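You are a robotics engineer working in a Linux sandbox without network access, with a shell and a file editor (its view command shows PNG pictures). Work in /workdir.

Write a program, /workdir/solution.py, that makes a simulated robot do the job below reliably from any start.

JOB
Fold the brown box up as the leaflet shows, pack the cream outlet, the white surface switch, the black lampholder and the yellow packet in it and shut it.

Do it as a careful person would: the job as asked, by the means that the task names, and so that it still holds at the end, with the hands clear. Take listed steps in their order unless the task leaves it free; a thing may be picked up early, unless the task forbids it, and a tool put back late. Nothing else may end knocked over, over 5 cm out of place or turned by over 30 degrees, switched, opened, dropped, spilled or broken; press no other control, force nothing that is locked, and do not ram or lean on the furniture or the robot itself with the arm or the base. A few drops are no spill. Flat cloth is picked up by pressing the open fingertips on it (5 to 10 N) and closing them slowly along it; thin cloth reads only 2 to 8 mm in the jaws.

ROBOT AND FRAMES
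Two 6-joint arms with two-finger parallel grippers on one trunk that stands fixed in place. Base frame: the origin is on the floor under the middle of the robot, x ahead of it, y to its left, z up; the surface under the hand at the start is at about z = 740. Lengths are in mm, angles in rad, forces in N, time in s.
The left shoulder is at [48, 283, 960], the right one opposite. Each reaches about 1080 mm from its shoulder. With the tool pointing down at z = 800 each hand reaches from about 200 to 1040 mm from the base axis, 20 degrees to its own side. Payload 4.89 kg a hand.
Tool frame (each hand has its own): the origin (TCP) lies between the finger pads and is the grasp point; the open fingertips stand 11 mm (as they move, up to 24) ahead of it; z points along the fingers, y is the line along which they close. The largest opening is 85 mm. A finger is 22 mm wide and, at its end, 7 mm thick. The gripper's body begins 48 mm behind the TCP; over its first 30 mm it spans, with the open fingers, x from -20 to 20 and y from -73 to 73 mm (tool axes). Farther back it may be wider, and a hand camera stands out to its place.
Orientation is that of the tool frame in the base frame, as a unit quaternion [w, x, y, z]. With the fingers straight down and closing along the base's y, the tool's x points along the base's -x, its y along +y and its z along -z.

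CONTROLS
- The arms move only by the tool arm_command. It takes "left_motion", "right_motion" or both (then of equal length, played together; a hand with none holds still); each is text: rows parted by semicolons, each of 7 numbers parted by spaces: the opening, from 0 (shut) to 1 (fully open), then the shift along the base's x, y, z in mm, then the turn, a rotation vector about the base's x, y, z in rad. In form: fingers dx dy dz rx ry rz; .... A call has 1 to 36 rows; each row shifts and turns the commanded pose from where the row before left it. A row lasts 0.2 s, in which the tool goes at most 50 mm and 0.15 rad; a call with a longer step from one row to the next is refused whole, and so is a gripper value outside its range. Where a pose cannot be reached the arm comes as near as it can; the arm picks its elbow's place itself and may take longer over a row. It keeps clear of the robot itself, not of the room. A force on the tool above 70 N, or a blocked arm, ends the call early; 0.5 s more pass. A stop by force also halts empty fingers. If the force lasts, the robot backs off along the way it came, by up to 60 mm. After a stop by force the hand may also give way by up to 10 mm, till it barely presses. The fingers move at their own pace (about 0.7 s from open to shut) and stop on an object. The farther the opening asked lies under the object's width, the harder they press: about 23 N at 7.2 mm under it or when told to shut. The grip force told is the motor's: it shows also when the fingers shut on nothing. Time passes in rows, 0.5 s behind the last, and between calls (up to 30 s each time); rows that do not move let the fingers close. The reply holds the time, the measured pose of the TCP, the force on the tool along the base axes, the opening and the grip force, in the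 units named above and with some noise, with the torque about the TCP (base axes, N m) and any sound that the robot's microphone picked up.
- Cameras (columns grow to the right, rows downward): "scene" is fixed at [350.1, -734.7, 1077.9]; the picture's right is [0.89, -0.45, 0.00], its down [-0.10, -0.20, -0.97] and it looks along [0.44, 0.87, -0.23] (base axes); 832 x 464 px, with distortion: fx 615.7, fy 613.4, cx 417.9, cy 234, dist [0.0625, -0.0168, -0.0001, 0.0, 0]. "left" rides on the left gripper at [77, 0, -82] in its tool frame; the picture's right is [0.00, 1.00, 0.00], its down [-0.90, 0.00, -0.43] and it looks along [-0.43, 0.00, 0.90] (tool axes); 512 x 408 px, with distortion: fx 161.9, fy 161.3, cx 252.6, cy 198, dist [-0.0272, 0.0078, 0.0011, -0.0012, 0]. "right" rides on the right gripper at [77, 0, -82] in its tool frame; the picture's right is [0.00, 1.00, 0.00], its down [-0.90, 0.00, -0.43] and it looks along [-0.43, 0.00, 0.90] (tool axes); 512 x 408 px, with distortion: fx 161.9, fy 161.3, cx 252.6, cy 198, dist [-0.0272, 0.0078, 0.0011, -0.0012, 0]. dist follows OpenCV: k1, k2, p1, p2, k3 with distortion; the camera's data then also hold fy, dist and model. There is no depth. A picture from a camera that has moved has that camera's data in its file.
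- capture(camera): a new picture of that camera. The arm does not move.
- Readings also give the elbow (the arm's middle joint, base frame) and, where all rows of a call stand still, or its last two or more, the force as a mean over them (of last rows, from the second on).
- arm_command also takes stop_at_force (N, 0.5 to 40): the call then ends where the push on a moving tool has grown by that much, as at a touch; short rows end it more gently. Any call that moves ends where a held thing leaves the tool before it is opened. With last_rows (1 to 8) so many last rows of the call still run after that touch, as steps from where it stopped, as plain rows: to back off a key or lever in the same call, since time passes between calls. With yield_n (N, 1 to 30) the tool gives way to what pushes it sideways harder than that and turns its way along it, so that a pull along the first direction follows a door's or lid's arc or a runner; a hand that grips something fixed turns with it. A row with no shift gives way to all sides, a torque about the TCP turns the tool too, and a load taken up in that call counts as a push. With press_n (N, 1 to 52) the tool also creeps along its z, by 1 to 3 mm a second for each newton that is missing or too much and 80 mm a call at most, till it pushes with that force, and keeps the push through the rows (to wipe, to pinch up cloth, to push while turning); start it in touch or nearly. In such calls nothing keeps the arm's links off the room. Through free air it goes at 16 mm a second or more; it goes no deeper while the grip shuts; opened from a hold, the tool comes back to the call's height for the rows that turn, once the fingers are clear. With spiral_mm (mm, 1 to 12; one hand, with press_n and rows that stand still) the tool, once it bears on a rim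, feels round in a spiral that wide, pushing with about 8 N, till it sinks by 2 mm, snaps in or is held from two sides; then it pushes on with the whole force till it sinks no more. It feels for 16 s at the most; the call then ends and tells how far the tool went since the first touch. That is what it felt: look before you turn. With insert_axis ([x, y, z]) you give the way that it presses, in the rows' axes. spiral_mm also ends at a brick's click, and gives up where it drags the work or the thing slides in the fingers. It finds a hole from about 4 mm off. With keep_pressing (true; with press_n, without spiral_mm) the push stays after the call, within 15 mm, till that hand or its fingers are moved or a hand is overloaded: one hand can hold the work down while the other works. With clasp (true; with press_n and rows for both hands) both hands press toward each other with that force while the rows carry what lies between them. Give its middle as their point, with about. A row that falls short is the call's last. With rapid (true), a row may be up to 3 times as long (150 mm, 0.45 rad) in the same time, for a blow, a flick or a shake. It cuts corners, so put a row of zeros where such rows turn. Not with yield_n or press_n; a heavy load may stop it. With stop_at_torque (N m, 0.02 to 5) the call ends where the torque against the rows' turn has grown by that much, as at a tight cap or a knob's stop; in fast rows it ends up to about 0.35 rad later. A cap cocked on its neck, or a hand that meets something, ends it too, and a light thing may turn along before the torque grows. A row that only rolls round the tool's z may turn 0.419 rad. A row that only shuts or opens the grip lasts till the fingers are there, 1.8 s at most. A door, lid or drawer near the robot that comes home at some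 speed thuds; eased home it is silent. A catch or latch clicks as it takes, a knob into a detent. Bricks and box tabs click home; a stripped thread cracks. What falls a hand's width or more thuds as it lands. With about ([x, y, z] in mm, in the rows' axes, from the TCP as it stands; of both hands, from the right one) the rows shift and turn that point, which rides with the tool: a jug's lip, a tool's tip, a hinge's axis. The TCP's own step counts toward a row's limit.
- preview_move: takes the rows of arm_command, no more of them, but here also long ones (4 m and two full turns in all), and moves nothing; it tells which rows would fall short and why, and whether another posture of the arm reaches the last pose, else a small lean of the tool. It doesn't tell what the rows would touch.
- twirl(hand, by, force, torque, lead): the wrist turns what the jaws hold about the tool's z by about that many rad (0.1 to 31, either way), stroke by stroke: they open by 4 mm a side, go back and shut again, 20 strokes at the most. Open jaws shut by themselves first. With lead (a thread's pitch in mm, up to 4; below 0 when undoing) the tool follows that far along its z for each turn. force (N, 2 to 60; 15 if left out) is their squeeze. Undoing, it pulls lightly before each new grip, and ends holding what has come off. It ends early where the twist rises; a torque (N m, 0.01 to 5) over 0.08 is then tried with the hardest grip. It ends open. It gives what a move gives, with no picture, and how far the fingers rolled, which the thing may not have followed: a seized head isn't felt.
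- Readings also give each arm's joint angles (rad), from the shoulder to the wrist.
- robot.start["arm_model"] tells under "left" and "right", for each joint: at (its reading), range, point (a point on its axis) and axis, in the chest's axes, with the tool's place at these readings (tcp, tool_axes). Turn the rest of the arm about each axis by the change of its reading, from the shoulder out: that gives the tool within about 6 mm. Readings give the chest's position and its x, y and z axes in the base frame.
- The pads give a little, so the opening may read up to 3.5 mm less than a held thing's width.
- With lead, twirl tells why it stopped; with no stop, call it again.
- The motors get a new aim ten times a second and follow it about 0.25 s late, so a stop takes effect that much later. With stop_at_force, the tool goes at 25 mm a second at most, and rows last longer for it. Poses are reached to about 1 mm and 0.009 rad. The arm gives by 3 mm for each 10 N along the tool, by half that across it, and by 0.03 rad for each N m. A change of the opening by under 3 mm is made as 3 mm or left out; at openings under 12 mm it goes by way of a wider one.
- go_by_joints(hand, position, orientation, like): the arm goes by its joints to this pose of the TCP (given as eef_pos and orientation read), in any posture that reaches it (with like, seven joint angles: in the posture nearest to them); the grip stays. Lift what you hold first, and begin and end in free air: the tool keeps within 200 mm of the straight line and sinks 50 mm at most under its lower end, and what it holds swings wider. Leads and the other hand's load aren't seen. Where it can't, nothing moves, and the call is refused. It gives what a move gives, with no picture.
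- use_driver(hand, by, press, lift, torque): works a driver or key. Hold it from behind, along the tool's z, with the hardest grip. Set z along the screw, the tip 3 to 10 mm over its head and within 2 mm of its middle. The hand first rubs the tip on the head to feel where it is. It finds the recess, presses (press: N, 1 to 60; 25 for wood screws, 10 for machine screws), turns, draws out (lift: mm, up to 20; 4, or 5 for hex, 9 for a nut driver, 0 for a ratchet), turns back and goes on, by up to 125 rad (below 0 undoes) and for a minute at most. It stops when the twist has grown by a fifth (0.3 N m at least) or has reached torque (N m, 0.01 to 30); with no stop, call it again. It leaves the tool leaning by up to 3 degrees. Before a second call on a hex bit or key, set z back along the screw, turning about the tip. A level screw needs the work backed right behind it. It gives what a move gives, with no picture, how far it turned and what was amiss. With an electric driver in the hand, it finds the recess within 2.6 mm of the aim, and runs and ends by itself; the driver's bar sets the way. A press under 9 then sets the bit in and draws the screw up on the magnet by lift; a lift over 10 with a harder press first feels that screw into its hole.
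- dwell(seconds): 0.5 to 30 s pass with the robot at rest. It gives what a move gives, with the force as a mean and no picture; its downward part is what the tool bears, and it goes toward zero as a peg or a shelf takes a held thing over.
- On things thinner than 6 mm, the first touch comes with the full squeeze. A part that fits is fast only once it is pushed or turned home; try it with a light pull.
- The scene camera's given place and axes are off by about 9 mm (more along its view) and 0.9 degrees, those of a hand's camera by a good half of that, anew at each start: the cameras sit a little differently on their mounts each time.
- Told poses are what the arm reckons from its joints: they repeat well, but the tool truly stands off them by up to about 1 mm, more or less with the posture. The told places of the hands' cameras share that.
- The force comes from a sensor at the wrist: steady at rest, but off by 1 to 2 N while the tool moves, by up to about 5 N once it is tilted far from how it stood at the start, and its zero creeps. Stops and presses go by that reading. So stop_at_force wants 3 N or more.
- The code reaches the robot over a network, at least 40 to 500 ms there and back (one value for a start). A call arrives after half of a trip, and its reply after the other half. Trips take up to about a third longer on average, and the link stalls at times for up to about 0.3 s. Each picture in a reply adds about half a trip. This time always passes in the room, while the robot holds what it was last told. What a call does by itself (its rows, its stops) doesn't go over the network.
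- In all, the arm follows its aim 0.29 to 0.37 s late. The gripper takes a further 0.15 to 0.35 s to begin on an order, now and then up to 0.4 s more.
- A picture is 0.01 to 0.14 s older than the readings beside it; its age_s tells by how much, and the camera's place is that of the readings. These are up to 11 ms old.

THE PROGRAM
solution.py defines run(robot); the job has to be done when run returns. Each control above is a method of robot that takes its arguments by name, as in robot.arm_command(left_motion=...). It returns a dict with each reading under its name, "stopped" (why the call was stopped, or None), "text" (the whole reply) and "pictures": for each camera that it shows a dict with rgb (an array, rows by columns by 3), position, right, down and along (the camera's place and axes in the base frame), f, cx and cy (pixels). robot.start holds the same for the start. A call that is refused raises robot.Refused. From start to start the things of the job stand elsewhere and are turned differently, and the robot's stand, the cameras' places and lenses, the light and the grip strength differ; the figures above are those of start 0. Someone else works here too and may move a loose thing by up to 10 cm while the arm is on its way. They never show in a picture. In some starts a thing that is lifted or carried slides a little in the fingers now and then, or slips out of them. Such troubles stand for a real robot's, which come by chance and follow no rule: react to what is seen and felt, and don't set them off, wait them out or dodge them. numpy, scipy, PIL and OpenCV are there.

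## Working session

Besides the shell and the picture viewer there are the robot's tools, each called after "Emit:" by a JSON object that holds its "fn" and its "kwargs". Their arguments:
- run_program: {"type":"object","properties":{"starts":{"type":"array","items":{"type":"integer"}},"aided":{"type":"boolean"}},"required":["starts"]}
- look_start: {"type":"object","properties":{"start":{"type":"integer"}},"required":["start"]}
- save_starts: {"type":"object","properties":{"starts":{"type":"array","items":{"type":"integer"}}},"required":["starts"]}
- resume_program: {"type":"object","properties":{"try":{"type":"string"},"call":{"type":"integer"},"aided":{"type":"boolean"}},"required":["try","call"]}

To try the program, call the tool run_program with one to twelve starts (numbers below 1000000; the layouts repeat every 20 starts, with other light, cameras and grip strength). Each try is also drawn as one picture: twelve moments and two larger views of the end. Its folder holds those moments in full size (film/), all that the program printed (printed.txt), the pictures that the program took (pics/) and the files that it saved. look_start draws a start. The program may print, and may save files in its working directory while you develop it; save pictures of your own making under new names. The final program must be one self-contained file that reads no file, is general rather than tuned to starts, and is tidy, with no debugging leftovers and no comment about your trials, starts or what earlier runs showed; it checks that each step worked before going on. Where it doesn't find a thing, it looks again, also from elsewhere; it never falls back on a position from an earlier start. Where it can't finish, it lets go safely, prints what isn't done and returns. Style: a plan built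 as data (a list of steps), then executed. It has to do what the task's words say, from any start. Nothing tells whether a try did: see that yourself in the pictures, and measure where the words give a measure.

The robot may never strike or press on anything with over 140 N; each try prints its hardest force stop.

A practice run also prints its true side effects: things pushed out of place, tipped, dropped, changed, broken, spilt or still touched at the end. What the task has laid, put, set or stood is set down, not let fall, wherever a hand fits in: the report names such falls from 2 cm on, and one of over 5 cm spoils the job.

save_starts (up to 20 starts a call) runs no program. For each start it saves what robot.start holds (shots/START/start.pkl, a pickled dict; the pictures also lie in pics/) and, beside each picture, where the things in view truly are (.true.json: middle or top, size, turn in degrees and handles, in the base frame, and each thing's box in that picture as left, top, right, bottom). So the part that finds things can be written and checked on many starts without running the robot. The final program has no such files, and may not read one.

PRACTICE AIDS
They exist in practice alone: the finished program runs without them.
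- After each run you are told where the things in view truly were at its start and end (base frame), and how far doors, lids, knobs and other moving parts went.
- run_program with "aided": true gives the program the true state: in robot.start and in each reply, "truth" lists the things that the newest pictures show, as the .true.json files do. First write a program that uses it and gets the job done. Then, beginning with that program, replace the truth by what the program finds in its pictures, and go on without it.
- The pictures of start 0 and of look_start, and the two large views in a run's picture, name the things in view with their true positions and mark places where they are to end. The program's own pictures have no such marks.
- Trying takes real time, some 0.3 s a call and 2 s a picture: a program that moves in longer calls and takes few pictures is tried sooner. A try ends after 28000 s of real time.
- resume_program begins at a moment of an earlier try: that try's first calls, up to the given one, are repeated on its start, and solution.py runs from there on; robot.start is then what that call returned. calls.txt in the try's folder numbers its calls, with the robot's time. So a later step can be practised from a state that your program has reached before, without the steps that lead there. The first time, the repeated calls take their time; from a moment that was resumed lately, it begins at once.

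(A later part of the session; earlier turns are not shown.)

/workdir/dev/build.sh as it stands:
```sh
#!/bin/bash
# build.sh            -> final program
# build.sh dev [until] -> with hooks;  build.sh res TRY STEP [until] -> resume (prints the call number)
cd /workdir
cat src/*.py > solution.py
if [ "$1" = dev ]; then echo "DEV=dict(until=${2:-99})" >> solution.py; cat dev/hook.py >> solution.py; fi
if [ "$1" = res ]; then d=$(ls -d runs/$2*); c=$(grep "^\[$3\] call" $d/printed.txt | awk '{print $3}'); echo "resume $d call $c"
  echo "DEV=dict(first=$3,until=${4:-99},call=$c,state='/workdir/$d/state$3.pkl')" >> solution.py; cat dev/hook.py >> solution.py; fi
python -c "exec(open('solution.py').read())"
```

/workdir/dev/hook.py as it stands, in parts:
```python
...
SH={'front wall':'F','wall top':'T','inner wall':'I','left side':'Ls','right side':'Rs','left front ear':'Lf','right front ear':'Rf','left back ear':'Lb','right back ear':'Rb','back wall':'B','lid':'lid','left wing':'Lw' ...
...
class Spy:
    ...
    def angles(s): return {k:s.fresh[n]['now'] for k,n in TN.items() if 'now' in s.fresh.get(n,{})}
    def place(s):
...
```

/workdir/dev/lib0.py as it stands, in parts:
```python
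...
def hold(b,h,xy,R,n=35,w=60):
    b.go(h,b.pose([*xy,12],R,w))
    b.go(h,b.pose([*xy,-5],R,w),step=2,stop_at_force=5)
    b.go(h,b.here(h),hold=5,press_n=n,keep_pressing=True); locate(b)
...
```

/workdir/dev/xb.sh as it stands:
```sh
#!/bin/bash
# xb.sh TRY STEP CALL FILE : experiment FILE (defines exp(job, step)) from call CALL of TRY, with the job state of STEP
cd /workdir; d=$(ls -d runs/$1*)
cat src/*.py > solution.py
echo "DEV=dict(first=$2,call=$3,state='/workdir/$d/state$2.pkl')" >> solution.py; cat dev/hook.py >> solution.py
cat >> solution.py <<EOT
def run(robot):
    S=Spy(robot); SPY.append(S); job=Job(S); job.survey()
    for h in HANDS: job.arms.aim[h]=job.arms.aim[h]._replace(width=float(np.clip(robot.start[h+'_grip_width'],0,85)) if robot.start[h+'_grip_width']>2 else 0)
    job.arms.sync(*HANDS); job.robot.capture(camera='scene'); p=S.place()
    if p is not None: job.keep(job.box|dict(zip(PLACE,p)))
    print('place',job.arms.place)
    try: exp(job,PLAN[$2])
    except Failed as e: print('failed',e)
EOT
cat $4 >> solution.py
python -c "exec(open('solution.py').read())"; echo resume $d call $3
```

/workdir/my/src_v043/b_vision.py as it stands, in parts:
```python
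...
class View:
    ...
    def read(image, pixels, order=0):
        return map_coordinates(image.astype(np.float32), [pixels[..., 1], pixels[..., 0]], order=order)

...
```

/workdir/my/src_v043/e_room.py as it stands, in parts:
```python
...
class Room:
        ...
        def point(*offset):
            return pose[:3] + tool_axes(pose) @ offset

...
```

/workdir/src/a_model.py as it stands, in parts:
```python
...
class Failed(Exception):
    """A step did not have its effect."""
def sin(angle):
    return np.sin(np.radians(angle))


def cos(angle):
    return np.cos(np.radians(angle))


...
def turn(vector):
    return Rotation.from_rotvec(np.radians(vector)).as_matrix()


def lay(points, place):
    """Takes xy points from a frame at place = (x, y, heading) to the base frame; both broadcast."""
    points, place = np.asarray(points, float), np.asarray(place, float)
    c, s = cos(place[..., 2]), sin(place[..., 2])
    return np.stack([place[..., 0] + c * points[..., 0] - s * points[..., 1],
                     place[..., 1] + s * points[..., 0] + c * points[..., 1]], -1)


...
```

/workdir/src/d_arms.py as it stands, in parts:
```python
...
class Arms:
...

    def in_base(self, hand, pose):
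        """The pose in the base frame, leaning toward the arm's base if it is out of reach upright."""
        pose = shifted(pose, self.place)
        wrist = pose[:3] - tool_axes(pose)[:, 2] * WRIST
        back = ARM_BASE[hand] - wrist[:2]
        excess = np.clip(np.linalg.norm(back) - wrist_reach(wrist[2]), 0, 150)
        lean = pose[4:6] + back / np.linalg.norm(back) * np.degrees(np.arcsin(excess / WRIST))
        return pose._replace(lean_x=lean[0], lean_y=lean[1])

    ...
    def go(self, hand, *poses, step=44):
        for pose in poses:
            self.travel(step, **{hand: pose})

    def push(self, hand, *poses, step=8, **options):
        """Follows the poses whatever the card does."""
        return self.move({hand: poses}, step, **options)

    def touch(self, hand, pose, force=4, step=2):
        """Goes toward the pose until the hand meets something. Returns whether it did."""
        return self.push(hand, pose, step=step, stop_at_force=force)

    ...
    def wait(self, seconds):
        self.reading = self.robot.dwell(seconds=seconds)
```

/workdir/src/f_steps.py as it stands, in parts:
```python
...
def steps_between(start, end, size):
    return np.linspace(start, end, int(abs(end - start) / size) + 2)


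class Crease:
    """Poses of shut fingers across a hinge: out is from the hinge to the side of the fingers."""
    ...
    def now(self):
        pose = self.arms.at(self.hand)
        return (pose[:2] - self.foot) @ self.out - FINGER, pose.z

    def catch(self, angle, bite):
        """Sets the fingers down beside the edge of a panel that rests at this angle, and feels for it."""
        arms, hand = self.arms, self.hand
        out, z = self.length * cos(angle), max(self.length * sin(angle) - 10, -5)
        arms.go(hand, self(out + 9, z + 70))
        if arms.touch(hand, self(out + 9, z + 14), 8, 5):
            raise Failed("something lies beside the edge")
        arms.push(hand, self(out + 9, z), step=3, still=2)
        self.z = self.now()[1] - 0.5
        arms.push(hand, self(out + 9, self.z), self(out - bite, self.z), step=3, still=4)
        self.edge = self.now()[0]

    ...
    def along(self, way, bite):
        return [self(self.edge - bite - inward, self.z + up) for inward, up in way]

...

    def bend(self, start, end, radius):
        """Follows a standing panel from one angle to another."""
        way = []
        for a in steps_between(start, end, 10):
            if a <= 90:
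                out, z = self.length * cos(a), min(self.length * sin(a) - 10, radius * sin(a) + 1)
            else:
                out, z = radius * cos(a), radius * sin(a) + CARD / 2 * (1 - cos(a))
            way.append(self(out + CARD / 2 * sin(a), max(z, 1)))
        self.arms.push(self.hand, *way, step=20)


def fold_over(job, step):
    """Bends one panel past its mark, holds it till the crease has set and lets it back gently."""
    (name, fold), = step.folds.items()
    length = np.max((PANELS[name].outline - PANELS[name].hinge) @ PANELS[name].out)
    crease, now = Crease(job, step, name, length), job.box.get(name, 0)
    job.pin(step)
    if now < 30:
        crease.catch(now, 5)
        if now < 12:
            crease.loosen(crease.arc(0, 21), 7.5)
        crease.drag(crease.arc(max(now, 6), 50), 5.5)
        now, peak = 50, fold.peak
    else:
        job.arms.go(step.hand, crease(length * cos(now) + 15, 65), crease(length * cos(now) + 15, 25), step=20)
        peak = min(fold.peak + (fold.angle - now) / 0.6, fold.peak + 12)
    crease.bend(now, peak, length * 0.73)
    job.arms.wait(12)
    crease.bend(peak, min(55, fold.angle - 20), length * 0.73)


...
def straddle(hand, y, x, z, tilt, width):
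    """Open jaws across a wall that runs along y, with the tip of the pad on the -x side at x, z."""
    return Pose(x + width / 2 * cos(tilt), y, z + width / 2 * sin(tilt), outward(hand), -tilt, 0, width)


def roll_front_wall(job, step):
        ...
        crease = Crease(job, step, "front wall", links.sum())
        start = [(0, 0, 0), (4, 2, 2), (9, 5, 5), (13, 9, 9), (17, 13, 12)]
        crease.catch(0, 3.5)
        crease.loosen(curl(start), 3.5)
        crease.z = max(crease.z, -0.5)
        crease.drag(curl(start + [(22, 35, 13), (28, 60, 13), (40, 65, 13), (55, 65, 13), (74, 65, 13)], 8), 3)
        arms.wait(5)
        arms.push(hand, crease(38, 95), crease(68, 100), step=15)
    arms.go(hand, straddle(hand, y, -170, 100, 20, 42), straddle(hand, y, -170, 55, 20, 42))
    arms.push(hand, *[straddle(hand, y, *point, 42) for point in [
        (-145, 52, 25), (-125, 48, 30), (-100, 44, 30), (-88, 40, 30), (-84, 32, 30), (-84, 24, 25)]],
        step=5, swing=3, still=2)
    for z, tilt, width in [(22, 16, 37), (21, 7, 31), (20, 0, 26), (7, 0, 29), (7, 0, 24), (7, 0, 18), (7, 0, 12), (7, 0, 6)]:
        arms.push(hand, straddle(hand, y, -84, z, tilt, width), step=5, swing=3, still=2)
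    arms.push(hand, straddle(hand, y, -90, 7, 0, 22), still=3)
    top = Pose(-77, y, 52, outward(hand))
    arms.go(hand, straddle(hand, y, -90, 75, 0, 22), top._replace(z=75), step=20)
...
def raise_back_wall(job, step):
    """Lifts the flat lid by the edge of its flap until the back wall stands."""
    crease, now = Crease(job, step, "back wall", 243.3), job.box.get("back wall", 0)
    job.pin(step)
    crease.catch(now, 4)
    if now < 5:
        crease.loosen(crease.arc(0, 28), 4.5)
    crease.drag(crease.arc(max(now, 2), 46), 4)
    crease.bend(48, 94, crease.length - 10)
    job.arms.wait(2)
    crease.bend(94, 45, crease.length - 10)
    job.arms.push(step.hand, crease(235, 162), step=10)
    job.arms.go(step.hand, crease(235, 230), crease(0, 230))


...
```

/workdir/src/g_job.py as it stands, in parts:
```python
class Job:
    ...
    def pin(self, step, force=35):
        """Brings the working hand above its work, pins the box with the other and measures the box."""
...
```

Emit:
{"fn": "resume_program", "kwargs": {"try": "046_start16", "call": 202, "aided": true}}

```text
start 16: the program ran to its end; ended at 515 s after 74 calls; force stops 0; side effects: set box is still touched; picture: runs/051_start16/film.png
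truly, at the start (base frame, mm): brown box middle [526.0, 266.0, 741.0], turned -98.0 degrees; cream outlet middle [453.0, -52.0, 765.0], turned 86.0 degrees; brown box inside top [528.0, 266.0, 743.0], turned -98.0 degrees; white surface switch middle [459.0, 39.0, 763.0], turned 86.0 degrees; black lampholder middle [557.0, -60.0, 766.0], turned 86.0 degrees; yellow packet middle [564.0, 32.0, 761.0], turned 86.0 degrees; card box leaflet middle [753.0, -126.0, 873.0], turned -96.0 degrees; brown box left side middle [543.0, 381.0, 741.0], turned to 0.0 degrees (shut 90.0, open 0.0); small black board middle [506.0, -11.0, 745.0], turned 86.0 degrees; brown box left back ear middle [647.0, 365.0, 741.0], turned to 0.0 degrees (shut 90.0, open 0.0); brown box left front ear middle [436.0, 396.0, 741.0], turned to -0.0 degrees (shut 90.0, open 0.0); brown box back wall middle [631.0, 251.0, 741.0], turned to -0.0 degrees (shut 90.0, open 0.0); brown box left lid wing middle [749.0, 340.0, 741.0], turned to 0.0 degrees (shut 90.0, open 0.0); white face plate middle [590.0, -445.0, 757.0], turned -90.0 degrees; brown box front wall middle [421.0, 281.0, 741.0], turned to -0.0 degrees (shut 90.0, open 0.0); blue work t-shirt middle [823.0, 574.0, 790.0], its own corners (two of the hem, then the upper outer ends) [[922.0, 531.0, 746.0], [890.0, 549.0, 745.0], [921.0, 614.0, 774.0], [920.0, 599.0, 748.0]], the middle of its top edge [765.0, 596.0, 822.0], 12% lying open
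truly, at the end (base frame, mm): brown box middle [539.0, 226.0, 741.0], turned -82.0 degrees; cream outlet middle [453.0, -52.0, 765.0], turned 86.0 degrees; brown box inside top [540.0, 226.0, 743.0], turned -82.0 degrees; white surface switch middle [459.0, 39.0, 763.0], turned 86.0 degrees; black lampholder middle [557.0, -60.0, 766.0], turned 86.0 degrees; yellow packet middle [564.0, 32.0, 761.0], turned 86.0 degrees; brown box right back ear middle [627.0, 169.0, 771.0], turned to 87.9 degrees (shut 90.0, open 0.0); brown box inner wall middle [379.0, 204.0, 743.0], turned to 1.1 degrees (shut 90.0, open 0.0); brown box back wall middle [644.0, 241.0, 741.0], turned to 0.0 degrees (shut 90.0, open 0.0); brown box wall top middle [406.0, 208.0, 742.0], turned to 1.0 degrees (shut 90.0, open 0.0); brown box right side middle [552.0, 131.0, 766.0], turned to 79.1 degrees (shut 90.0, open 0.0); brown box front wall middle [433.0, 212.0, 742.0], turned to 0.3 degrees (shut 90.0, open 0.0); brown box left back ear middle [608.0, 305.0, 770.0], turned to 86.8 degrees (shut 90.0, open 0.0); brown box right front ear middle [469.0, 148.0, 771.0], turned to 87.4 degrees (shut 90.0, open 0.0); brown box left side middle [525.0, 321.0, 766.0], turned to 80.2 degrees (shut 90.0, open 0.0); brown box left front ear middle [451.0, 281.0, 771.0], turned to 87.6 degrees (shut 90.0, open 0.0)
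truly, parts that move: brown box left side turns from 90 (shut) to 0 (open) degrees: 0 at the start, 0 to 80.2 on the way, 80.2 at the end; brown box left back ear turns from 90 (shut) to 0 (open) degrees: 0 at the start, 0 to 86.9 on the way, 86.8 at the end; brown box left front ear turns from 90 (shut) to 0 (open) degrees: -0 at the start, -0 to 87.6 on the way, 87.6 at the end; brown box back wall turns from 90 (shut) to 0 (open) degrees: -0 at the start, -0 to -0 on the way, 0 at the end; brown box left lid wing turns from 90 (shut) to 0 (open) degrees: 0 at the start, 0 to 0 on the way, 0 at the end; brown box front wall turns from 90 (shut) to 0 (open) degrees: -0 at the start, -0 to 7 on the way, 0.3 at the end; brown box right back ear turns from 90 (shut) to 0 (open) degrees: 87.9 at the start, 87.9 to 87.9 on the way, 87.9 at the end; brown box inner wall turns from 90 (shut) to 0 (open) degrees: -0 at the start, -0 to 4.9 on the way, 1.1 at the end
place [535.  223.6   8. ]
b3.5 st5 l0 | o102.4 z-0.3 N12 V4.8 [| o100.5 z15.8 N8 V0.6 [5.4 4.1 3.5] slip-0.4 | o100.2 z15.8 N7 V0.2 [5.4 4.1 3.5] slip-0.4 
b5 st5 l0 | o101.4 z-0.2 N10 V2.1 [| o98.7 z17.0 N8 V0.3 [6.7 5.3 4.7] slip-3.6 | o98.4 z17.0 N7 V0.3 [6.7 5.3 4.7] slip-3.6 
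b5 st10 l0 | o100.7 z0.0 N7 V0.2 [0.| o98.7 z16.5 N6 V-0.9 [6.7 4.6 4. ] slip-2.9 | o98.5 z16.5 N6 V-0.8 [6.7 4.6 4. ] slip-2.9 
b6.5 st5 l0 | o100.0 z0.0 N11 V5.9 [0| o97.9 z16.3 N7 V0.4 [6.  4.9 4.3] slip-2.4 | o97.6 z16.3 N7 V0.2 [6.1 4.9 4.3] slip-2.5 
b6.5 st10 l0 | o99.4 z-0.2 N7 V1.3 [0.| o97.6 z16.7 N7 V-0.1 [6.8 4.5 3.9] slip-2.7 | o97.5 z16.7 N6 V0.1 [6.8 4.5 3.9] slip-2.7 
b8 st10 l0 | o99.2 z-0.2 N12 V5.5 [0| o97.0 z16.2 N10 V0.8 [5.5 5.5 4.9] slip-2.6 | o96.9 z16.2 N10 V0.6 [5.5 5.5 4.9] slip-2.6 
b5 st5 l-2 | o98.7 z-0.1 N5 V2.7 [0.| o97.0 z16.8 N3 V-0.1 [7.  4.  3.4] slip-2.1 | o97.0 z16.8 N4 V0.1 [7.  4.  3.4] slip-2.1 
b5 st5 l2 | o98.9 z0.1 N5 V3.7 [0.1| o97.1 z16.5 N3 V-0.6 [7.  3.7 3.1] slip-1.9 | o97.1 z16.5 N3 V-0.4 [7.  3.7 3.1] slip-1.9
```

```bash
cd /workdir && cat > dev/x2.py <<'EOF'
def exp(job, step):
    arms, hand, S = job.arms, 'left', job.robot
    c = Crease(job, step, "front wall", 102.6); L=102.6
    links = np.array([49.3, 6.5, 46.8])
    def say():
        o,z=c.now(); f=np.array(arms.reading[hand+'_ft_force'],float); f[:2]=lay(f[:2],(0,0,-arms.place[2]))
        S.capture(camera=hand); A=S.angles(); a=np.array([A.get(k,np.nan) for k in ('front wall','wall top','inner wall')]); p=S.place()
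        return f"| o{o:.1f} z{z:.1f} N{-f[0]:.0f} V{f[2]:.1f} {a} slip{z-sin(np.cumsum(a))@links:.1f} edge{cos(np.cumsum(a))@links:.1f} box{p-arms.place if p is not None else ''}"
    def curl(shapes, rest=0):
        slopes = np.cumsum(shapes, 1)
        return list(zip(links.sum() - cos(slopes) @ links, np.maximum(sin(slopes) @ links - rest, 0)))
    bite=3.5
    arms.go(hand,c(L+3,4)); arms.push(hand,c(L+3,-2),step=1,still=2); z=c.now()[1]
    arms.push(hand,c(L+3,z),c(L-bite,z),step=1,still=2); print(say()); c.edge=c.now()[0]; c.z=z
    for shape in [(4, 2, 2), (9, 5, 5), (13, 9, 9), (17, 13, 12),(22, 35, 13), (28, 60, 13), (40, 65, 13), (55, 65, 13), (74, 65, 13)]:
        arms.push(hand,*c.along(curl([shape],0 if shape[0]<20 else 4),bite),step=5,still=2); print(shape,say())
    arms.wait(5); arms.push(hand, c(38, 95), c(68, 100), step=15); print(say())
EOF
dev/xb.sh 046 4 202 dev/x2.py
```

```text
resume runs/046_start16 call 202
```

Emit:
{"fn": "resume_program", "kwargs": {"try": "046_start16", "call": 202, "aided": true}}

```text
start 16: the program ran to its end; ended at 444 s after 27 calls; force stops 0; side effects: set box is still touched; picture: runs/052_start16/film.png
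truly, at the start (base frame, mm): brown box middle [526.0, 266.0, 741.0], turned -98.0 degrees; cream outlet middle [453.0, -52.0, 765.0], turned 86.0 degrees; brown box inside top [528.0, 266.0, 743.0], turned -98.0 degrees; white surface switch middle [459.0, 39.0, 763.0], turned 86.0 degrees; black lampholder middle [557.0, -60.0, 766.0], turned 86.0 degrees; yellow packet middle [564.0, 32.0, 761.0], turned 86.0 degrees; card box leaflet middle [753.0, -126.0, 873.0], turned -96.0 degrees; brown box left side middle [543.0, 381.0, 741.0], turned to 0.0 degrees (shut 90.0, open 0.0); small black board middle [506.0, -11.0, 745.0], turned 86.0 degrees; brown box left back ear middle [647.0, 365.0, 741.0], turned to 0.0 degrees (shut 90.0, open 0.0); brown box left front ear middle [436.0, 396.0, 741.0], turned to -0.0 degrees (shut 90.0, open 0.0); brown box back wall middle [631.0, 251.0, 741.0], turned to -0.0 degrees (shut 90.0, open 0.0); brown box left lid wing middle [749.0, 340.0, 741.0], turned to 0.0 degrees (shut 90.0, open 0.0); white face plate middle [590.0, -445.0, 757.0], turned -90.0 degrees; brown box front wall middle [421.0, 281.0, 741.0], turned to -0.0 degrees (shut 90.0, open 0.0); blue work t-shirt middle [823.0, 574.0, 790.0], its own corners (two of the hem, then the upper outer ends) [[922.0, 531.0, 746.0], [890.0, 549.0, 745.0], [921.0, 614.0, 774.0], [920.0, 599.0, 748.0]], the middle of its top edge [765.0, 596.0, 822.0], 12% lying open
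truly, at the end (base frame, mm): brown box middle [537.0, 225.0, 741.0], turned -82.0 degrees; cream outlet middle [453.0, -52.0, 765.0], turned 86.0 degrees; brown box inside top [538.0, 225.0, 743.0], turned -82.0 degrees; white surface switch middle [459.0, 39.0, 763.0], turned 86.0 degrees; black lampholder middle [557.0, -60.0, 766.0], turned 86.0 degrees; yellow packet middle [564.0, 32.0, 761.0], turned 86.0 degrees; brown box right back ear middle [625.0, 167.0, 771.0], turned to 87.9 degrees (shut 90.0, open 0.0); brown box back wall middle [642.0, 240.0, 741.0], turned to 0.0 degrees (shut 90.0, open 0.0); brown box right side middle [550.0, 130.0, 766.0], turned to 79.1 degrees (shut 90.0, open 0.0); brown box left back ear middle [606.0, 304.0, 770.0], turned to 86.9 degrees (shut 90.0, open 0.0); brown box inner wall middle [377.0, 202.0, 742.0], turned to -1.5 degrees (shut 90.0, open 0.0); brown box wall top middle [404.0, 206.0, 742.0], turned to 2.0 degrees (shut 90.0, open 0.0); brown box right front ear middle [467.0, 147.0, 771.0], turned to 87.4 degrees (shut 90.0, open 0.0); brown box left front ear middle [449.0, 280.0, 771.0], turned to 87.6 degrees (shut 90.0, open 0.0); brown box left side middle [523.0, 320.0, 766.0], turned to 80.2 degrees (shut 90.0, open 0.0); brown box front wall middle [431.0, 210.0, 742.0], turned to 0.1 degrees (shut 90.0, open 0.0)
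truly, parts that move: brown box left side turns from 90 (shut) to 0 (open) degrees: 0 at the start, 0 to 80.2 on the way, 80.2 at the end; brown box left back ear turns from 90 (shut) to 0 (open) degrees: 0 at the start, 0 to 86.9 on the way, 86.9 at the end; brown box left front ear turns from 90 (shut) to 0 (open) degrees: -0 at the start, -0 to 87.6 on the way, 87.6 at the end; brown box back wall turns from 90 (shut) to 0 (open) degrees: -0 at the start, -0 to -0 on the way, 0 at the end; brown box left lid wing turns from 90 (shut) to 0 (open) degrees: 0 at the start, 0 to 0 on the way, 0 at the end; brown box front wall turns from 90 (shut) to 0 (open) degrees: -0 at the start, -0 to 12.6 on the way, 0.1 at the end; brown box right back ear turns from 90 (shut) to 0 (open) degrees: 87.9 at the start, 87.9 to 87.9 on the way, 87.9 at the end; brown box inner wall turns from 90 (shut) to 0 (open) degrees: -0 at the start, -1.5 to 14.2 on the way, -1.5 at the end
place [535.  223.6   8. ]
| o102.4 z-0.3 N12 V4.8 [ 0. -0. -0.] slip-0.3 edge102.6 box[0.4 0.2 0. ]
(4, 2, 2) | o101.5 z8.5 N9 V-0.2 [3.2 2.  1.6] slip-0.4 edge102.2 box[0.8 0.4 0. ]
(9, 5, 5) | o98.4 z22.6 N9 V1.2 [6.2 7.  6.4] slip0.1 edge99.4 box[1.2 0.6 0. ]
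(13, 9, 9) | o93.1 z36.0 N10 V2.0 [ 9.8 11.9 10.9] slip-0.0 edge94.0 box[1.4 0.6 0. ]
(17, 13, 12) | o84.9 z48.5 N7 V2.4 [12.6 17.6 14.2] slip1.7 edge87.2 box[1.6 0.8 0. ]
(22, 35, 13) | o60.8 z63.5 N1 V0.2 [ 0.1  2.  -1.5] slip62.7 edge102.6 box[1.8 0.8 0. ]
(28, 60, 13) | o30.3 z71.4 N1 V-0.2 [ 0.1  2.  -1.5] slip70.6 edge102.6 box[1.6 1.  0. ]
(40, 65, 13) | o9.5 z74.7 N0 V-0.4 [ 0.1  2.  -1.5] slip73.9 edge102.6 box[1.6 1.  0. ]
(55, 65, 13) | o-11.5 z75.1 N1 V-0.6 [ 0.1  2.  -1.5] slip74.3 edge102.6 box[1.8 1.  0. ]
(74, 65, 13) | o-37.1 z68.6 N1 V-0.2 [ 0.1  2.  -1.5] slip67.8 edge102.6 box[1.8 1.  0. ]
| o67.8 z99.5 N0 V-0.1 [ 0.1  2.  -1.5] slip98.7 edge102.6 box[1.8 1.2 0. ]
```

```bash
cd /workdir && python - <<'EOF'
import re
p='src/f_steps.py'; s=open(p).read()
a=s.index('    def catch(self, angle, bite):'); b=s.index('    def bend(self')
s=s[:a]+'''    def catch(self, out, up, bite):
        """Sets the fingers down beside an edge that rests at out, up, and feels for it.
        Near the table they go slowly, for they chatter on it."""
        arms, hand = self.arms, self.hand
        beside, z = out + 4 + up / 5, max(up - 10, -5)
        arms.go(hand, self(beside, z + 70))
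        if arms.touch(hand, self(beside, z + 14), 8, 5):
            raise Failed("something lies beside the edge")
        arms.push(hand, self(beside, max(z, 3.5)), step=3)
        arms.push(hand, self(beside, z), step=1, still=2)
        self.z = self.now()[1]
        arms.push(hand, self(beside, self.z), self(out - bite, self.z), step=1 + up / 10, still=4)
        self.edge = self.now()[0]

    def rim(self, angle):
        return self.length * np.array([cos(angle), sin(angle)])

    def arc(self, start, end):
        return [self.rim(a) - self.rim(start) for a in steps_between(start, end, 5)]

    def along(self, way, bite):
        return [self(self.edge - bite + out, self.z + up) for out, up in way]

    def drag(self, way, bite, still=4):
        """Takes the edge along by friction, through points (out, up) from where it rests. The fingers
        aim bite mm into the card, and the arm's give makes the force. Returns whether it is still there."""
        poses = self.along(way, bite)
        self.arms.push(self.hand, poses[0], step=1.5, still=2)
        self.arms.push(self.hand, *poses[1:], step=5, still=still)
        return self.arms.force(self.hand)[:2] @ self.out > 3

    def loosen(self, way, bite):
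        """Only the very fingertips get hold of a flat edge. This raises it a little and eases it
        back, after which it rests high enough for a firm hold."""
        back = way[:len(way) // 3:-1]
        for _ in range(3):
            held = self.drag(way, bite, still=10)
            self.arms.push(self.hand, *self.along(back, 0.6 * bite), *self.along([(0, back[-1][1]), (0, 3)], -3), step=5)
            if held:
                self.z = max(self.z, 0) + 1
                self.arms.push(self.hand, *self.along([(0, 0)], -3), step=1)
                return
            self.catch(self.length, 0, bite)
        raise Failed("the edge does not come up")

'''+s[b:]
s=s.replace("crease.catch(now, 5)","crease.catch(*crease.rim(now), 5)").replace("crease.catch(now, 4)","crease.catch(*crease.rim(now), 4)")
a=s.index('    links = np.array([49.3, 6.5, 46.8])'); b=s.index('    arms.go(hand, straddle(hand, y, -170, 100')
s=s[:a]+'''    links = np.array([49.3, 6.5, 46.8])
    crease = Crease(job, step, "front wall", links.sum())

    def rim(*shape):
        return np.array([cos(np.cumsum(shape)), sin(np.cumsum(shape))]) @ links

    job.pin(step)
    shape = [job.box.get(name, 0) for name in step.folds]
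    edge = rim(*shape)
    if edge[1] < 60 or sum(shape[1:]) < 40:
        crease.catch(*edge, 3.5)
        if edge[1] < 6:
            crease.loosen([rim(*share * np.array([11, 7, 7])) - edge for share in np.linspace(0, 1, 6)], 3.5)
            edge = rim(2, 2, 2)
        curl = [rim(*shape) - edge for shape in [(9, 5, 5), (13, 9, 9), (17, 13, 12), (22, 35, 13), (28, 60, 13),
                                                 (40, 65, 13), (55, 65, 13), (74, 65, 13)]]
        if not crease.drag([(0, 0)] + [point for point in curl if point[0] < -2], 3):
            raise Failed("the edge slips off the fingers")
        arms.wait(5)
        arms.push(hand, crease(38, 95), crease(68, 100), step=15)
'''+s[b:]
open(p,'w').write(s)
p='src/d_arms.py'; s=open(p).read()
s=s.replace('''    def in_base(self, hand, pose):''','''    def force(self, hand):
        return turn([0, 0, -self.place[2]]) @ self.reading[hand + "_ft_force"]

    def in_base(self, hand, pose):''')
open(p,'w').write(s)
EOF
dev/build.sh res 046 4 7
```

```text
resume runs/046_start16 call 173
```

Emit:
{"fn": "resume_program", "kwargs": {"try": "046_start16", "call": 173, "aided": true}}

```text
start 16: the program ran to its end; ended at 702 s after 158 calls; force stops 0; side effects: wash crate tipped; wash crate on the floor; wash crate was pushed out of place; set box roll is still touched; set box inner is still touched; picture: runs/053_start16/film.png
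truly, at the start (base frame, mm): brown box middle [526.0, 266.0, 741.0], turned -98.0 degrees; cream outlet middle [453.0, -52.0, 765.0], turned 86.0 degrees; brown box inside top [528.0, 266.0, 743.0], turned -98.0 degrees; white surface switch middle [459.0, 39.0, 763.0], turned 86.0 degrees; black lampholder middle [557.0, -60.0, 766.0], turned 86.0 degrees; yellow packet middle [564.0, 32.0, 761.0], turned 86.0 degrees; card box leaflet middle [753.0, -126.0, 873.0], turned -96.0 degrees; brown box left side middle [543.0, 381.0, 741.0], turned to 0.0 degrees (shut 90.0, open 0.0); small black board middle [506.0, -11.0, 745.0], turned 86.0 degrees; brown box left back ear middle [647.0, 365.0, 741.0], turned to 0.0 degrees (shut 90.0, open 0.0); brown box left front ear middle [436.0, 396.0, 741.0], turned to -0.0 degrees (shut 90.0, open 0.0); brown box back wall middle [631.0, 251.0, 741.0], turned to -0.0 degrees (shut 90.0, open 0.0); brown box left lid wing middle [749.0, 340.0, 741.0], turned to 0.0 degrees (shut 90.0, open 0.0); white face plate middle [590.0, -445.0, 757.0], turned -90.0 degrees; brown box front wall middle [421.0, 281.0, 741.0], turned to -0.0 degrees (shut 90.0, open 0.0); blue work t-shirt middle [823.0, 574.0, 790.0], its own corners (two of the hem, then the upper outer ends) [[922.0, 531.0, 746.0], [890.0, 549.0, 745.0], [921.0, 614.0, 774.0], [920.0, 599.0, 748.0]], the middle of its top edge [765.0, 596.0, 822.0], 12% lying open
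truly, at the end (base frame, mm): brown box middle [562.0, 399.0, 890.0], turned 5.0 degrees; cream outlet middle [453.0, -52.0, 765.0], turned 86.0 degrees; brown box inside top [561.0, 402.0, 890.0], turned 5.0 degrees; white surface switch middle [459.0, 39.0, 763.0], turned 86.0 degrees; black lampholder middle [557.0, -60.0, 766.0], turned 86.0 degrees; yellow packet middle [564.0, 32.0, 761.0], turned 86.0 degrees; brown box inner wall middle [569.0, 321.0, 1017.0], turned to -3.6 degrees (shut 90.0, open 0.0); brown box wall top middle [569.0, 321.0, 989.0], turned to 19.4 degrees (shut 90.0, open 0.0); brown box front wall middle [568.0, 327.0, 962.0], turned to 37.3 degrees (shut 90.0, open 0.0); brown box left front ear middle [499.0, 348.0, 961.0], turned to 88.1 degrees (shut 90.0, open 0.0); brown box right front ear middle [633.0, 359.0, 961.0], turned to 87.9 degrees (shut 90.0, open 0.0); brown box left side middle [465.0, 406.0, 910.0], turned to 80.1 degrees (shut 90.0, open 0.0); brown box right side middle [656.0, 422.0, 909.0], turned to 79.0 degrees (shut 90.0, open 0.0); brown box left back ear middle [486.0, 475.0, 865.0], turned to 86.4 degrees (shut 90.0, open 0.0); brown box right back ear middle [623.0, 486.0, 866.0], turned to 87.4 degrees (shut 90.0, open 0.0); brown box back wall middle [554.0, 487.0, 830.0], turned to 10.8 degrees (shut 90.0, open 0.0)
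truly, parts that move: brown box left side turns from 90 (shut) to 0 (open) degrees: 0 at the start, 0 to 135.1 on the way, 80.1 at the end; brown box left back ear turns from 90 (shut) to 0 (open) degrees: 0 at the start, -1.5 to 155 on the way, 86.4 at the end; brown box left front ear turns from 90 (shut) to 0 (open) degrees: -0 at the start, -1.5 to 156 on the way, 88.1 at the end; brown box back wall turns from 90 (shut) to 0 (open) degrees: -0 at the start, -0 to 27.2 on the way, 10.8 at the end; brown box left lid wing turns from 90 (shut) to 0 (open) degrees: 0 at the start, 0 to 0 on the way, 0 at the end; brown box front wall turns from 90 (shut) to 0 (open) degrees: -0 at the start, -0 to 91.4 on the way, 37.3 at the end; brown box wall top turns from 90 (shut) to 0 (open) degrees: -0 at the start, -0.2 to 87.2 on the way, 19.4 at the end; brown box lid turns from 90 (shut) to 0 (open) degrees: -0 at the start, -0 to -0 on the way, -0 at the end
[4] call 175 352s margin -110
  185 at [530.6 233.    3.1] moved [-2.4  7.8 -6.9] err [0.3 0.4 0.2]  c0.000 0s
  194 at [535.5 222.7   7.3] moved [ 2.5 -2.5 -2.7] err [0.5 0.1 0. ]  c0.000 0s
roll in the front wall: the edge slips off the fingers
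  224 at [537.4 223.3   7.2] moved [ 2.2  0.4 -0.2] err [ 0.2 -0.1 -0.1] Rs89/79 Ls89/80 F1/0 T-12/-0 I12 c0.000 4s
roll in the front wall: the edge slips off the fingers
  254 at [539.9 224.9   7.1] moved [ 2.6  1.2 -0.2] err [ 0.1 -0.1  0.1] Rs89/79 Ls89/80 F6/5 T18/36 I19/-1 c0.000 4s
roll in the front wall: the edge slips off the fingers
  279 at [540.7 225.4   7.1] moved [ 1.3  0.3 -0. ] err [ 0.4 -0.2  0.2] Rs89/79 Ls89/80 F42/41 T36/42 I7/1 c0.000 4s
  324> heard: thud
stopped: the box is not to be seen
not done: roll in the front wall, raise the back wall, lay the lid down, fold the flap, fold the left wing, fold the right wing, stand the lid up, pack the cream outlet, pack the white surface switch, pack the black lampholder, pack the yellow packet, shut the lid
```

```bash
cd /workdir && sed -n '/^20[0-9] /,$p' runs/053_start16/trace.txt | grep -vE "z?(129|130|131)\.[0-9] r" | cut -c1-170
```

```text
200 407s press_n insert_axis keep_pressing r(46,-29,2.2 r135 l0,-0 w32) f[-6,-2,35]  
  202 at [535.2 222.8   7.4] moved [-0.3  0.1  0. ] err [0.2 0.2 0.1]  c0.000 0s
203 410s  l(-199,18,65.0 r-0 l-0,-0 w0) f[0,1,-1]  
204 413s stop_at_force l(-198,19,8.6 r-0 l-0,-0 w0) f[-1,1,1]  
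205 414s  l(-198,18,2.6 r-0 l-0,-0 w0) f[0,1,1]  
206 416s  l(-198,18,-0.2 r-0 l-0,-0 w0) f[-4,2,15]  
207 421s  l(-195,18,-0.2 r-0 l0,-0 w0) f[-12,2,6]  
208 422s  l(-195,18,-0.2 r-0 l1,-0 w0) f[-12,2,6]  
209 426s  l(-188,18,30.2 r-0 l0,-0 w0) f[-9,2,2] F8 T10 I9 
210 429s  l(-197,18,2.4 r0 l-0,-0 w0) f[0,2,0]  
211 430s  l(-197,18,0.8 r0 l-0,-0 w0) f[0,1,0]  
212 432s  l(-193,18,0.8 r0 l0,-0 w0) f[-8,1,1]  
213 440s  l(-69,18,71.2 r-0 l-0,-0 w0) f[-1,1,0]  
214 442s  l(-55,18,68.0 r-0 l-0,-0 w0) f[0,1,-1]  
216 445s  r(45,-30,81.3 r135 l0,-0 w30) f[0,0,0]  STOP
  224 at [537.4 223.3   7.2] moved [ 2.2  0.4 -0.2] err [ 0.2 -0.1 -0.1] Rs89/79 Ls89/80 F1/0 T-12/-0 I12 c0.000 4s
227 467s  r(45,-30,64.5 r135 l-0,-0 w30) f[0,0,0]  
228 470s stop_at_force r(45,-30,12.6 r135 l0,0 w30) f[0,0,0]  
229 472s stop_at_force r(45,-30,3.2 r135 l0,0 w30) f[0,0,1]  STOP
230 474s press_n insert_axis keep_pressing r(46,-29,2.2 r135 l0,0 w32) f[-5,-4,35]  
  232 at [537.4 223.7   7.2] moved [-0.1  0.4  0. ] err [ 0.1  0.3 -0.1] Rs89/79 Ls89/80 I12/0 c0.000 0s
233 476s  l(-199,18,64.5 r-0 l-0,0 w0) f[0,1,0]  
234 479s stop_at_force l(-198,18,8.4 r-0 l-0,-0 w0) f[-1,1,1]  
235 480s  l(-198,19,3.0 r-0 l-0,-0 w0) f[-1,1,0]  
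236 483s  l(-198,19,-0.3 r-0 l-0,-0 w0) f[-1,3,15]  
237 487s  l(-195,18,-0.1 r-0 l0,-0 w0) f[-12,2,6]  
238 489s  l(-195,18,-0.1 r-0 l0,-0 w0) f[-11,2,6]  
239 493s  l(-188,19,29.1 r-0 l0,-0 w0) f[-8,3,1] F7 T10 I10 
240 496s  l(-197,18,2.6 r-0 l-0,-0 w0) f[0,1,0]  
241 497s  l(-197,18,0.0 r-0 l-0,0 w0) f[0,1,0]  
242 499s  l(-194,18,-0.1 r-0 l0,-0 w0) f[-8,1,1]  
243 507s  l(-69,18,70.5 r-0 l-0,-0 w0) f[0,1,0] F5 T36 
244 509s  l(-56,18,67.2 r-0 l-0,0 w0) f[-1,2,0]  
246 512s  r(45,-31,81.2 r135 l-0,-0 w30) f[0,0,-1]  STOP
  254 at [539.9 224.9   7.1] moved [ 2.6  1.2 -0.2] err [ 0.1 -0.1  0.1] Rs89/79 Ls89/80 F6/5 T18/36 I19/-1 c0.000 4s
257 534s  r(45,-31,64.8 r135 l-0,0 w30) f[-1,0,0]  
258 537s stop_at_force r(45,-29,13.4 r135 l0,0 w30) f[-1,0,1]  
259 539s stop_at_force r(46,-29,2.9 r135 l0,0 w30) f[0,-1,2]  STOP
260 541s press_n insert_axis keep_pressing r(46,-29,2.1 r135 l0,0 w32) f[-5,-4,35]  
  262 at [539.4 225.1   7.1] moved [-0.5  0.1  0.1] err [-0.4  0.   0.2] Rs89/79 Ls89/80 T18/36 I19/-1 c0.000 0s
263 542s  l(-194,18,100.1 r-0 l-0,0 w0) f[-1,1,0]  
264 546s stop_at_force l(-194,18,43.3 r-0 l-0,0 w0) f[-1,1,1]  
265 547s  l(-194,18,29.5 r-0 l-0,0 w0) f[0,1,1]  
266 548s  l(-193,18,29.6 r-0 l-0,0 w0) f[0,1,1]  
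267 552s  l(-178,18,28.9 r-0 l-0,0 w0) f[-2,2,1] T40 
268 553s  l(-175,19,28.9 r-0 l-0,0 w0) f[-2,1,1] F7 T43 
269 561s  l(-54,18,62.7 r-0 l-0,0 w0) f[-1,1,2] F82 T76 I8 Lf106 Rf108 
271 563s  r(46,-29,81.1 r135 l-0,-0 w30) f[0,0,0]  STOP
  279 at [540.7 225.4   7.1] moved [ 1.3  0.3 -0. ] err [ 0.4 -0.2  0.2] Rs89/79 Ls89/80 F42/41 T36/42 I7/1 c0.000 4s
280 582s  r(-36,-277,230.5 r-7 l0,-0 w0) f[0,0,0]  
282 585s  l(0,0,64.8 r-0 l-0,-0 w85) f[0,1,0]  
283 588s stop_at_force l(-0,0,12.2 r-0 l-0,-0 w85) f[0,1,0]  
284 590s  l(-0,-0,2.5 r-0 l-0,-0 w86) f[-2,2,11]  
285 591s  l(19,15,2.2 r-2 l-0,0 w86) f[-4,-1,10]  
286 593s  l(19,16,126.3 r-2 l-0,0 w85) f[0,1,0]  
288 595s  l(40,0,169.7 r-0 l-0,0 w85) f[0,1,0]  
  289 at [556.7 240.    5. ] moved [-0.3 -1.4 -0. ] err [ 0.5  0.  -0.1] Rs89/79 Ls89/80 T36/42 I7/1 c0.000 0s
292 603s  r(45,-30,64.5 r135 l-0,0 w30) f[0,0,0]  
293 606s stop_at_force r(45,-29,13.0 r135 l-0,-0 w30) f[0,0,0]  
294 608s stop_at_force r(45,-30,3.1 r135 l-0,-0 w30) f[0,0,2]  STOP
295 610s press_n insert_axis keep_pressing r(46,-29,2.2 r135 l-0,-0 w32) f[-5,-5,36]  
  297 at [556.1 240.1   5.1] moved [-0.6  0.1  0.1] err [-0.3  0.1 -0. ] Rs89/79 Ls89/80 I7/1 c0.000 0s
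298 615s  l(-150,31,106.8 r-90 l-20,-0 w42) f[0,1,0]  
299 616s  l(-150,30,63.1 r-90 l-20,-0 w42) f[-1,1,4] F16 T70 I6 
300 622s  l(-69,30,40.1 r-90 l-24,-0 w51) f[-14,2,22] F78 T43 
301 624s  l(-68,31,32.3 r-90 l-15,-0 w50) f[-12,0,15] F75 T57 I4 
302 631s  l(-68,31,28.2 r-90 l-7,-0 w50) f[-4,2,15] F77 T62 
303 638s  l(-70,31,25.3 r-90 l0,-0 w50) f[-4,5,15] T66 I8 
304 646s  l(-68,30,12.2 r-90 l0,-0 w58) f[-3,3,15] T75 I13 Ls84 Rs83 Lf91 Rf93 
305 648s  l(-70,31,11.3 r-90 l0,0 w58) f[-1,4,12] F75 T77 Lf88 Rf90 
306 649s  l(-73,30,11.0 r-90 l0,0 w56) f[-3,3,11] F72 T80 Rf87 
307 650s  l(-76,30,11.1 r-90 l0,0 w54) f[-3,3,11] F68 T82 Lf86 
308 657s  l(-79,30,10.2 r-90 l0,0 w54) f[0,4,10] F64 T86 Rs85 
309 664s  l(-79,30,10.3 r-90 l0,0 w54) f[-4,4,11] Ls85 
310 666s  l(-79,30,55.4 r-90 l-0,-0 w24) f[-3,2,1] F75 T45 I-3 Ls80 Rs79 STOP
311 667s  l(-79,30,74.6 r-90 l-0,-0 w22) f[0,1,0] F63 T49 
312 668s  l(-78,30,83.4 r-90 l0,-0 w3) f[-5,2,21] F89 T16 I-14 Lf90 Rf90 
313 670s  l(-76,30,80.1 r-90 l-0,0 w3) f[-5,2,33] F91 T14 Lf96 Rf96 
314 670s  l(-76,30,75.6 r-90 l-0,-0 w3) f[-3,3,34]  
315 672s stop_at_force l(-77,30,61.9 r-90 l-0,0 w3) f[-3,-1,34] Lf92 Rf92 
316 674s stop_at_force l(-79,30,54.7 r-90 l0,0 w3) f[-3,-2,0] F89 T11 I-10 Lf89 Rf89 STOP
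317 675s press_n insert_axis l(-78,30,54.9 r-90 l-0,-0 w3) f[-4,0,30] F90 T9 Lf91 Rf91 
318 677s  l(-80,30,121.2 r-91 l0,-0 w3) f[-1,-3,-7] F58 T12 I-4 Lf88 Rf88 B24 
320 679s  r(46,-30,58.5 r135 l-0,-0 w30) f[0,0,1] F50 T23 B12 STOP
  324> heard: thud
330 700s  l(-10,80,250.6 r-0 l0,-0 w3) f[0,1,0] F37 T19 
331 702s  r(-9,-80,250.2 r0 l-0,0 w0) f[0,0,0] B11 
```

View /workdir/runs/053_start16/film.png

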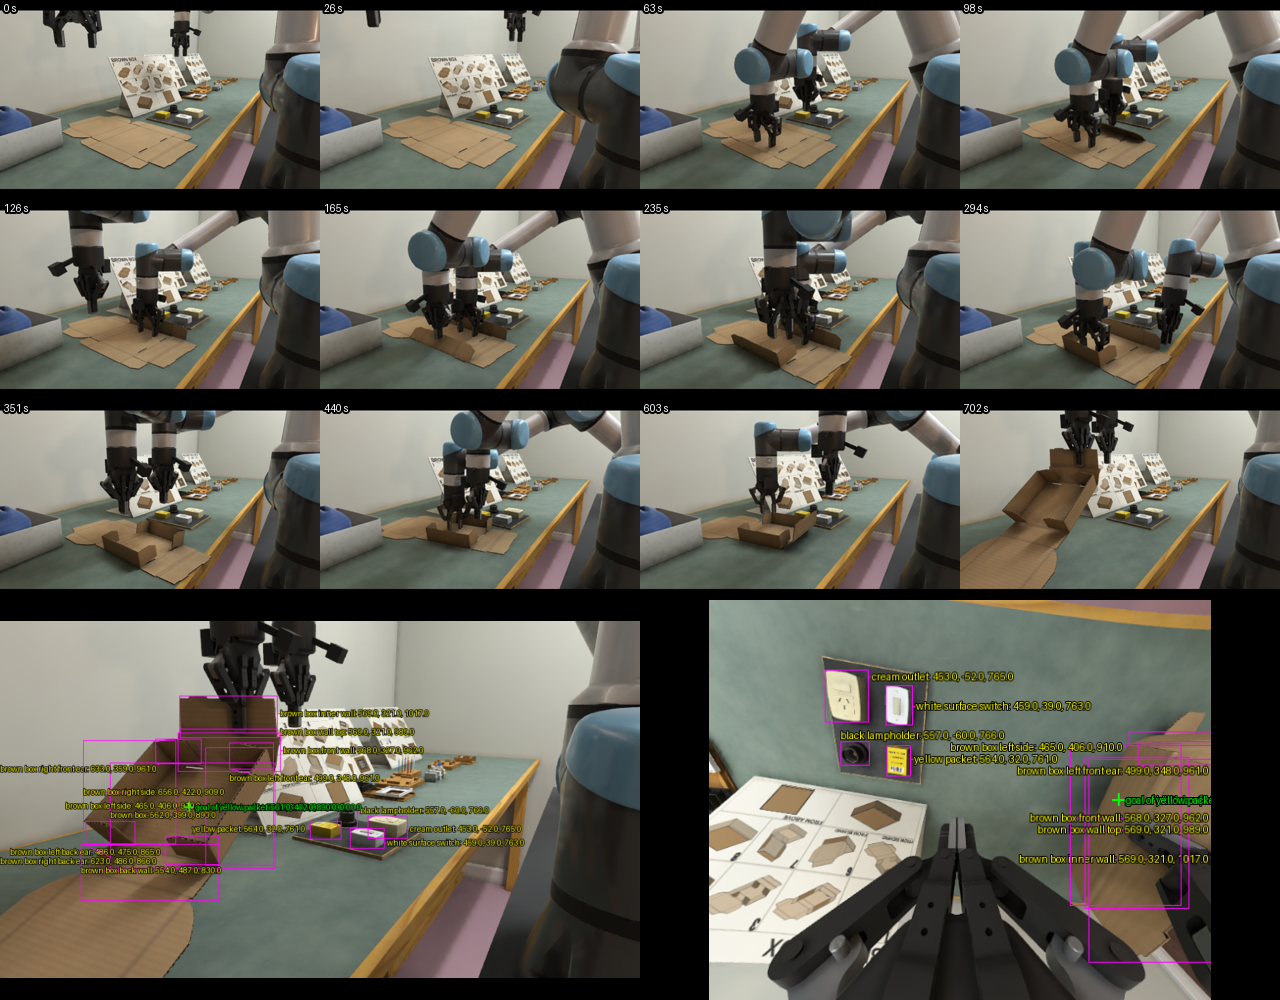

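```bash
cd /workdir
cat > dev/x2.py <<'EOF'
def exp(job, step):
    arms, hand, S = job.arms, 'left', job.robot
    c = Crease(job, step, "front wall", 102.6); L=102.6
    links = np.array([49.3, 6.5, 46.8])
    def say():
        o,z=c.now(); f=arms.force(hand)
        S.capture(camera=hand); A=S.angles(); a=np.array([A.get(k,np.nan) for k in ('front wall','wall top','inner wall')])
        return f"| o{o:.1f} z{z:.1f} N{-f[0]:.0f} V{f[2]:.1f} w{arms.reading['left_grip_width']:.0f} {a} drop{sin(np.cumsum(a))@links-z:.1f} "+' '.join(f"{SH[k]}{A[k]:.0f}" for k in ('left front ear','right front ear','left side','right side') if k in A)
    c.catch(L,0,5); print(say())
    for out,z in [(97.6,0),(97,8.5), (94,23), (88,35), (79,42), (67,47), (52,54), (32,64), (10,69), (-12,70), (-34,65), (-42,55)]:
        arms.push(hand,c(out+c.edge-L,z+c.z),step=5,still=2); print(out,z,say())
    arms.wait(10)
    arms.push(hand, c(-30,68), c(0,80), c(38, 95), c(68, 100), step=15); print(say())
    y=30
    arms.go(hand, straddle(hand, y, -200, 105, 8, 42), straddle(hand, y, -200, 60, 8, 42)); print(say())
    for p in [(-170,52,20,42),(-145,50,25,42), (-125, 48, 30,42), (-100, 44, 30,42), (-88, 40, 30,42), (-84, 32, 30,42), (-84, 24, 25,42),(-84,22, 16, 37), (-84,21, 7, 31), (-84,20, 0, 26), (-84,7, 0, 29), (-84,7, 0, 24), (-84,7, 0, 18), (-84,7, 0, 12), (-84,7, 0, 6)]:
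        arms.push(hand, straddle(hand, y, *p), step=5, swing=3, still=2); print(p,say()[16:])
    arms.push(hand, straddle(hand, y, -90, 7, 0, 22), still=3); print(say())
    arms.go(hand, straddle(hand, y, -90, 75, 0, 22), step=20); print(say())
EOF
dev/xb.sh 046 4 202 dev/x2.py
```

```text
resume runs/046_start16 call 202
```

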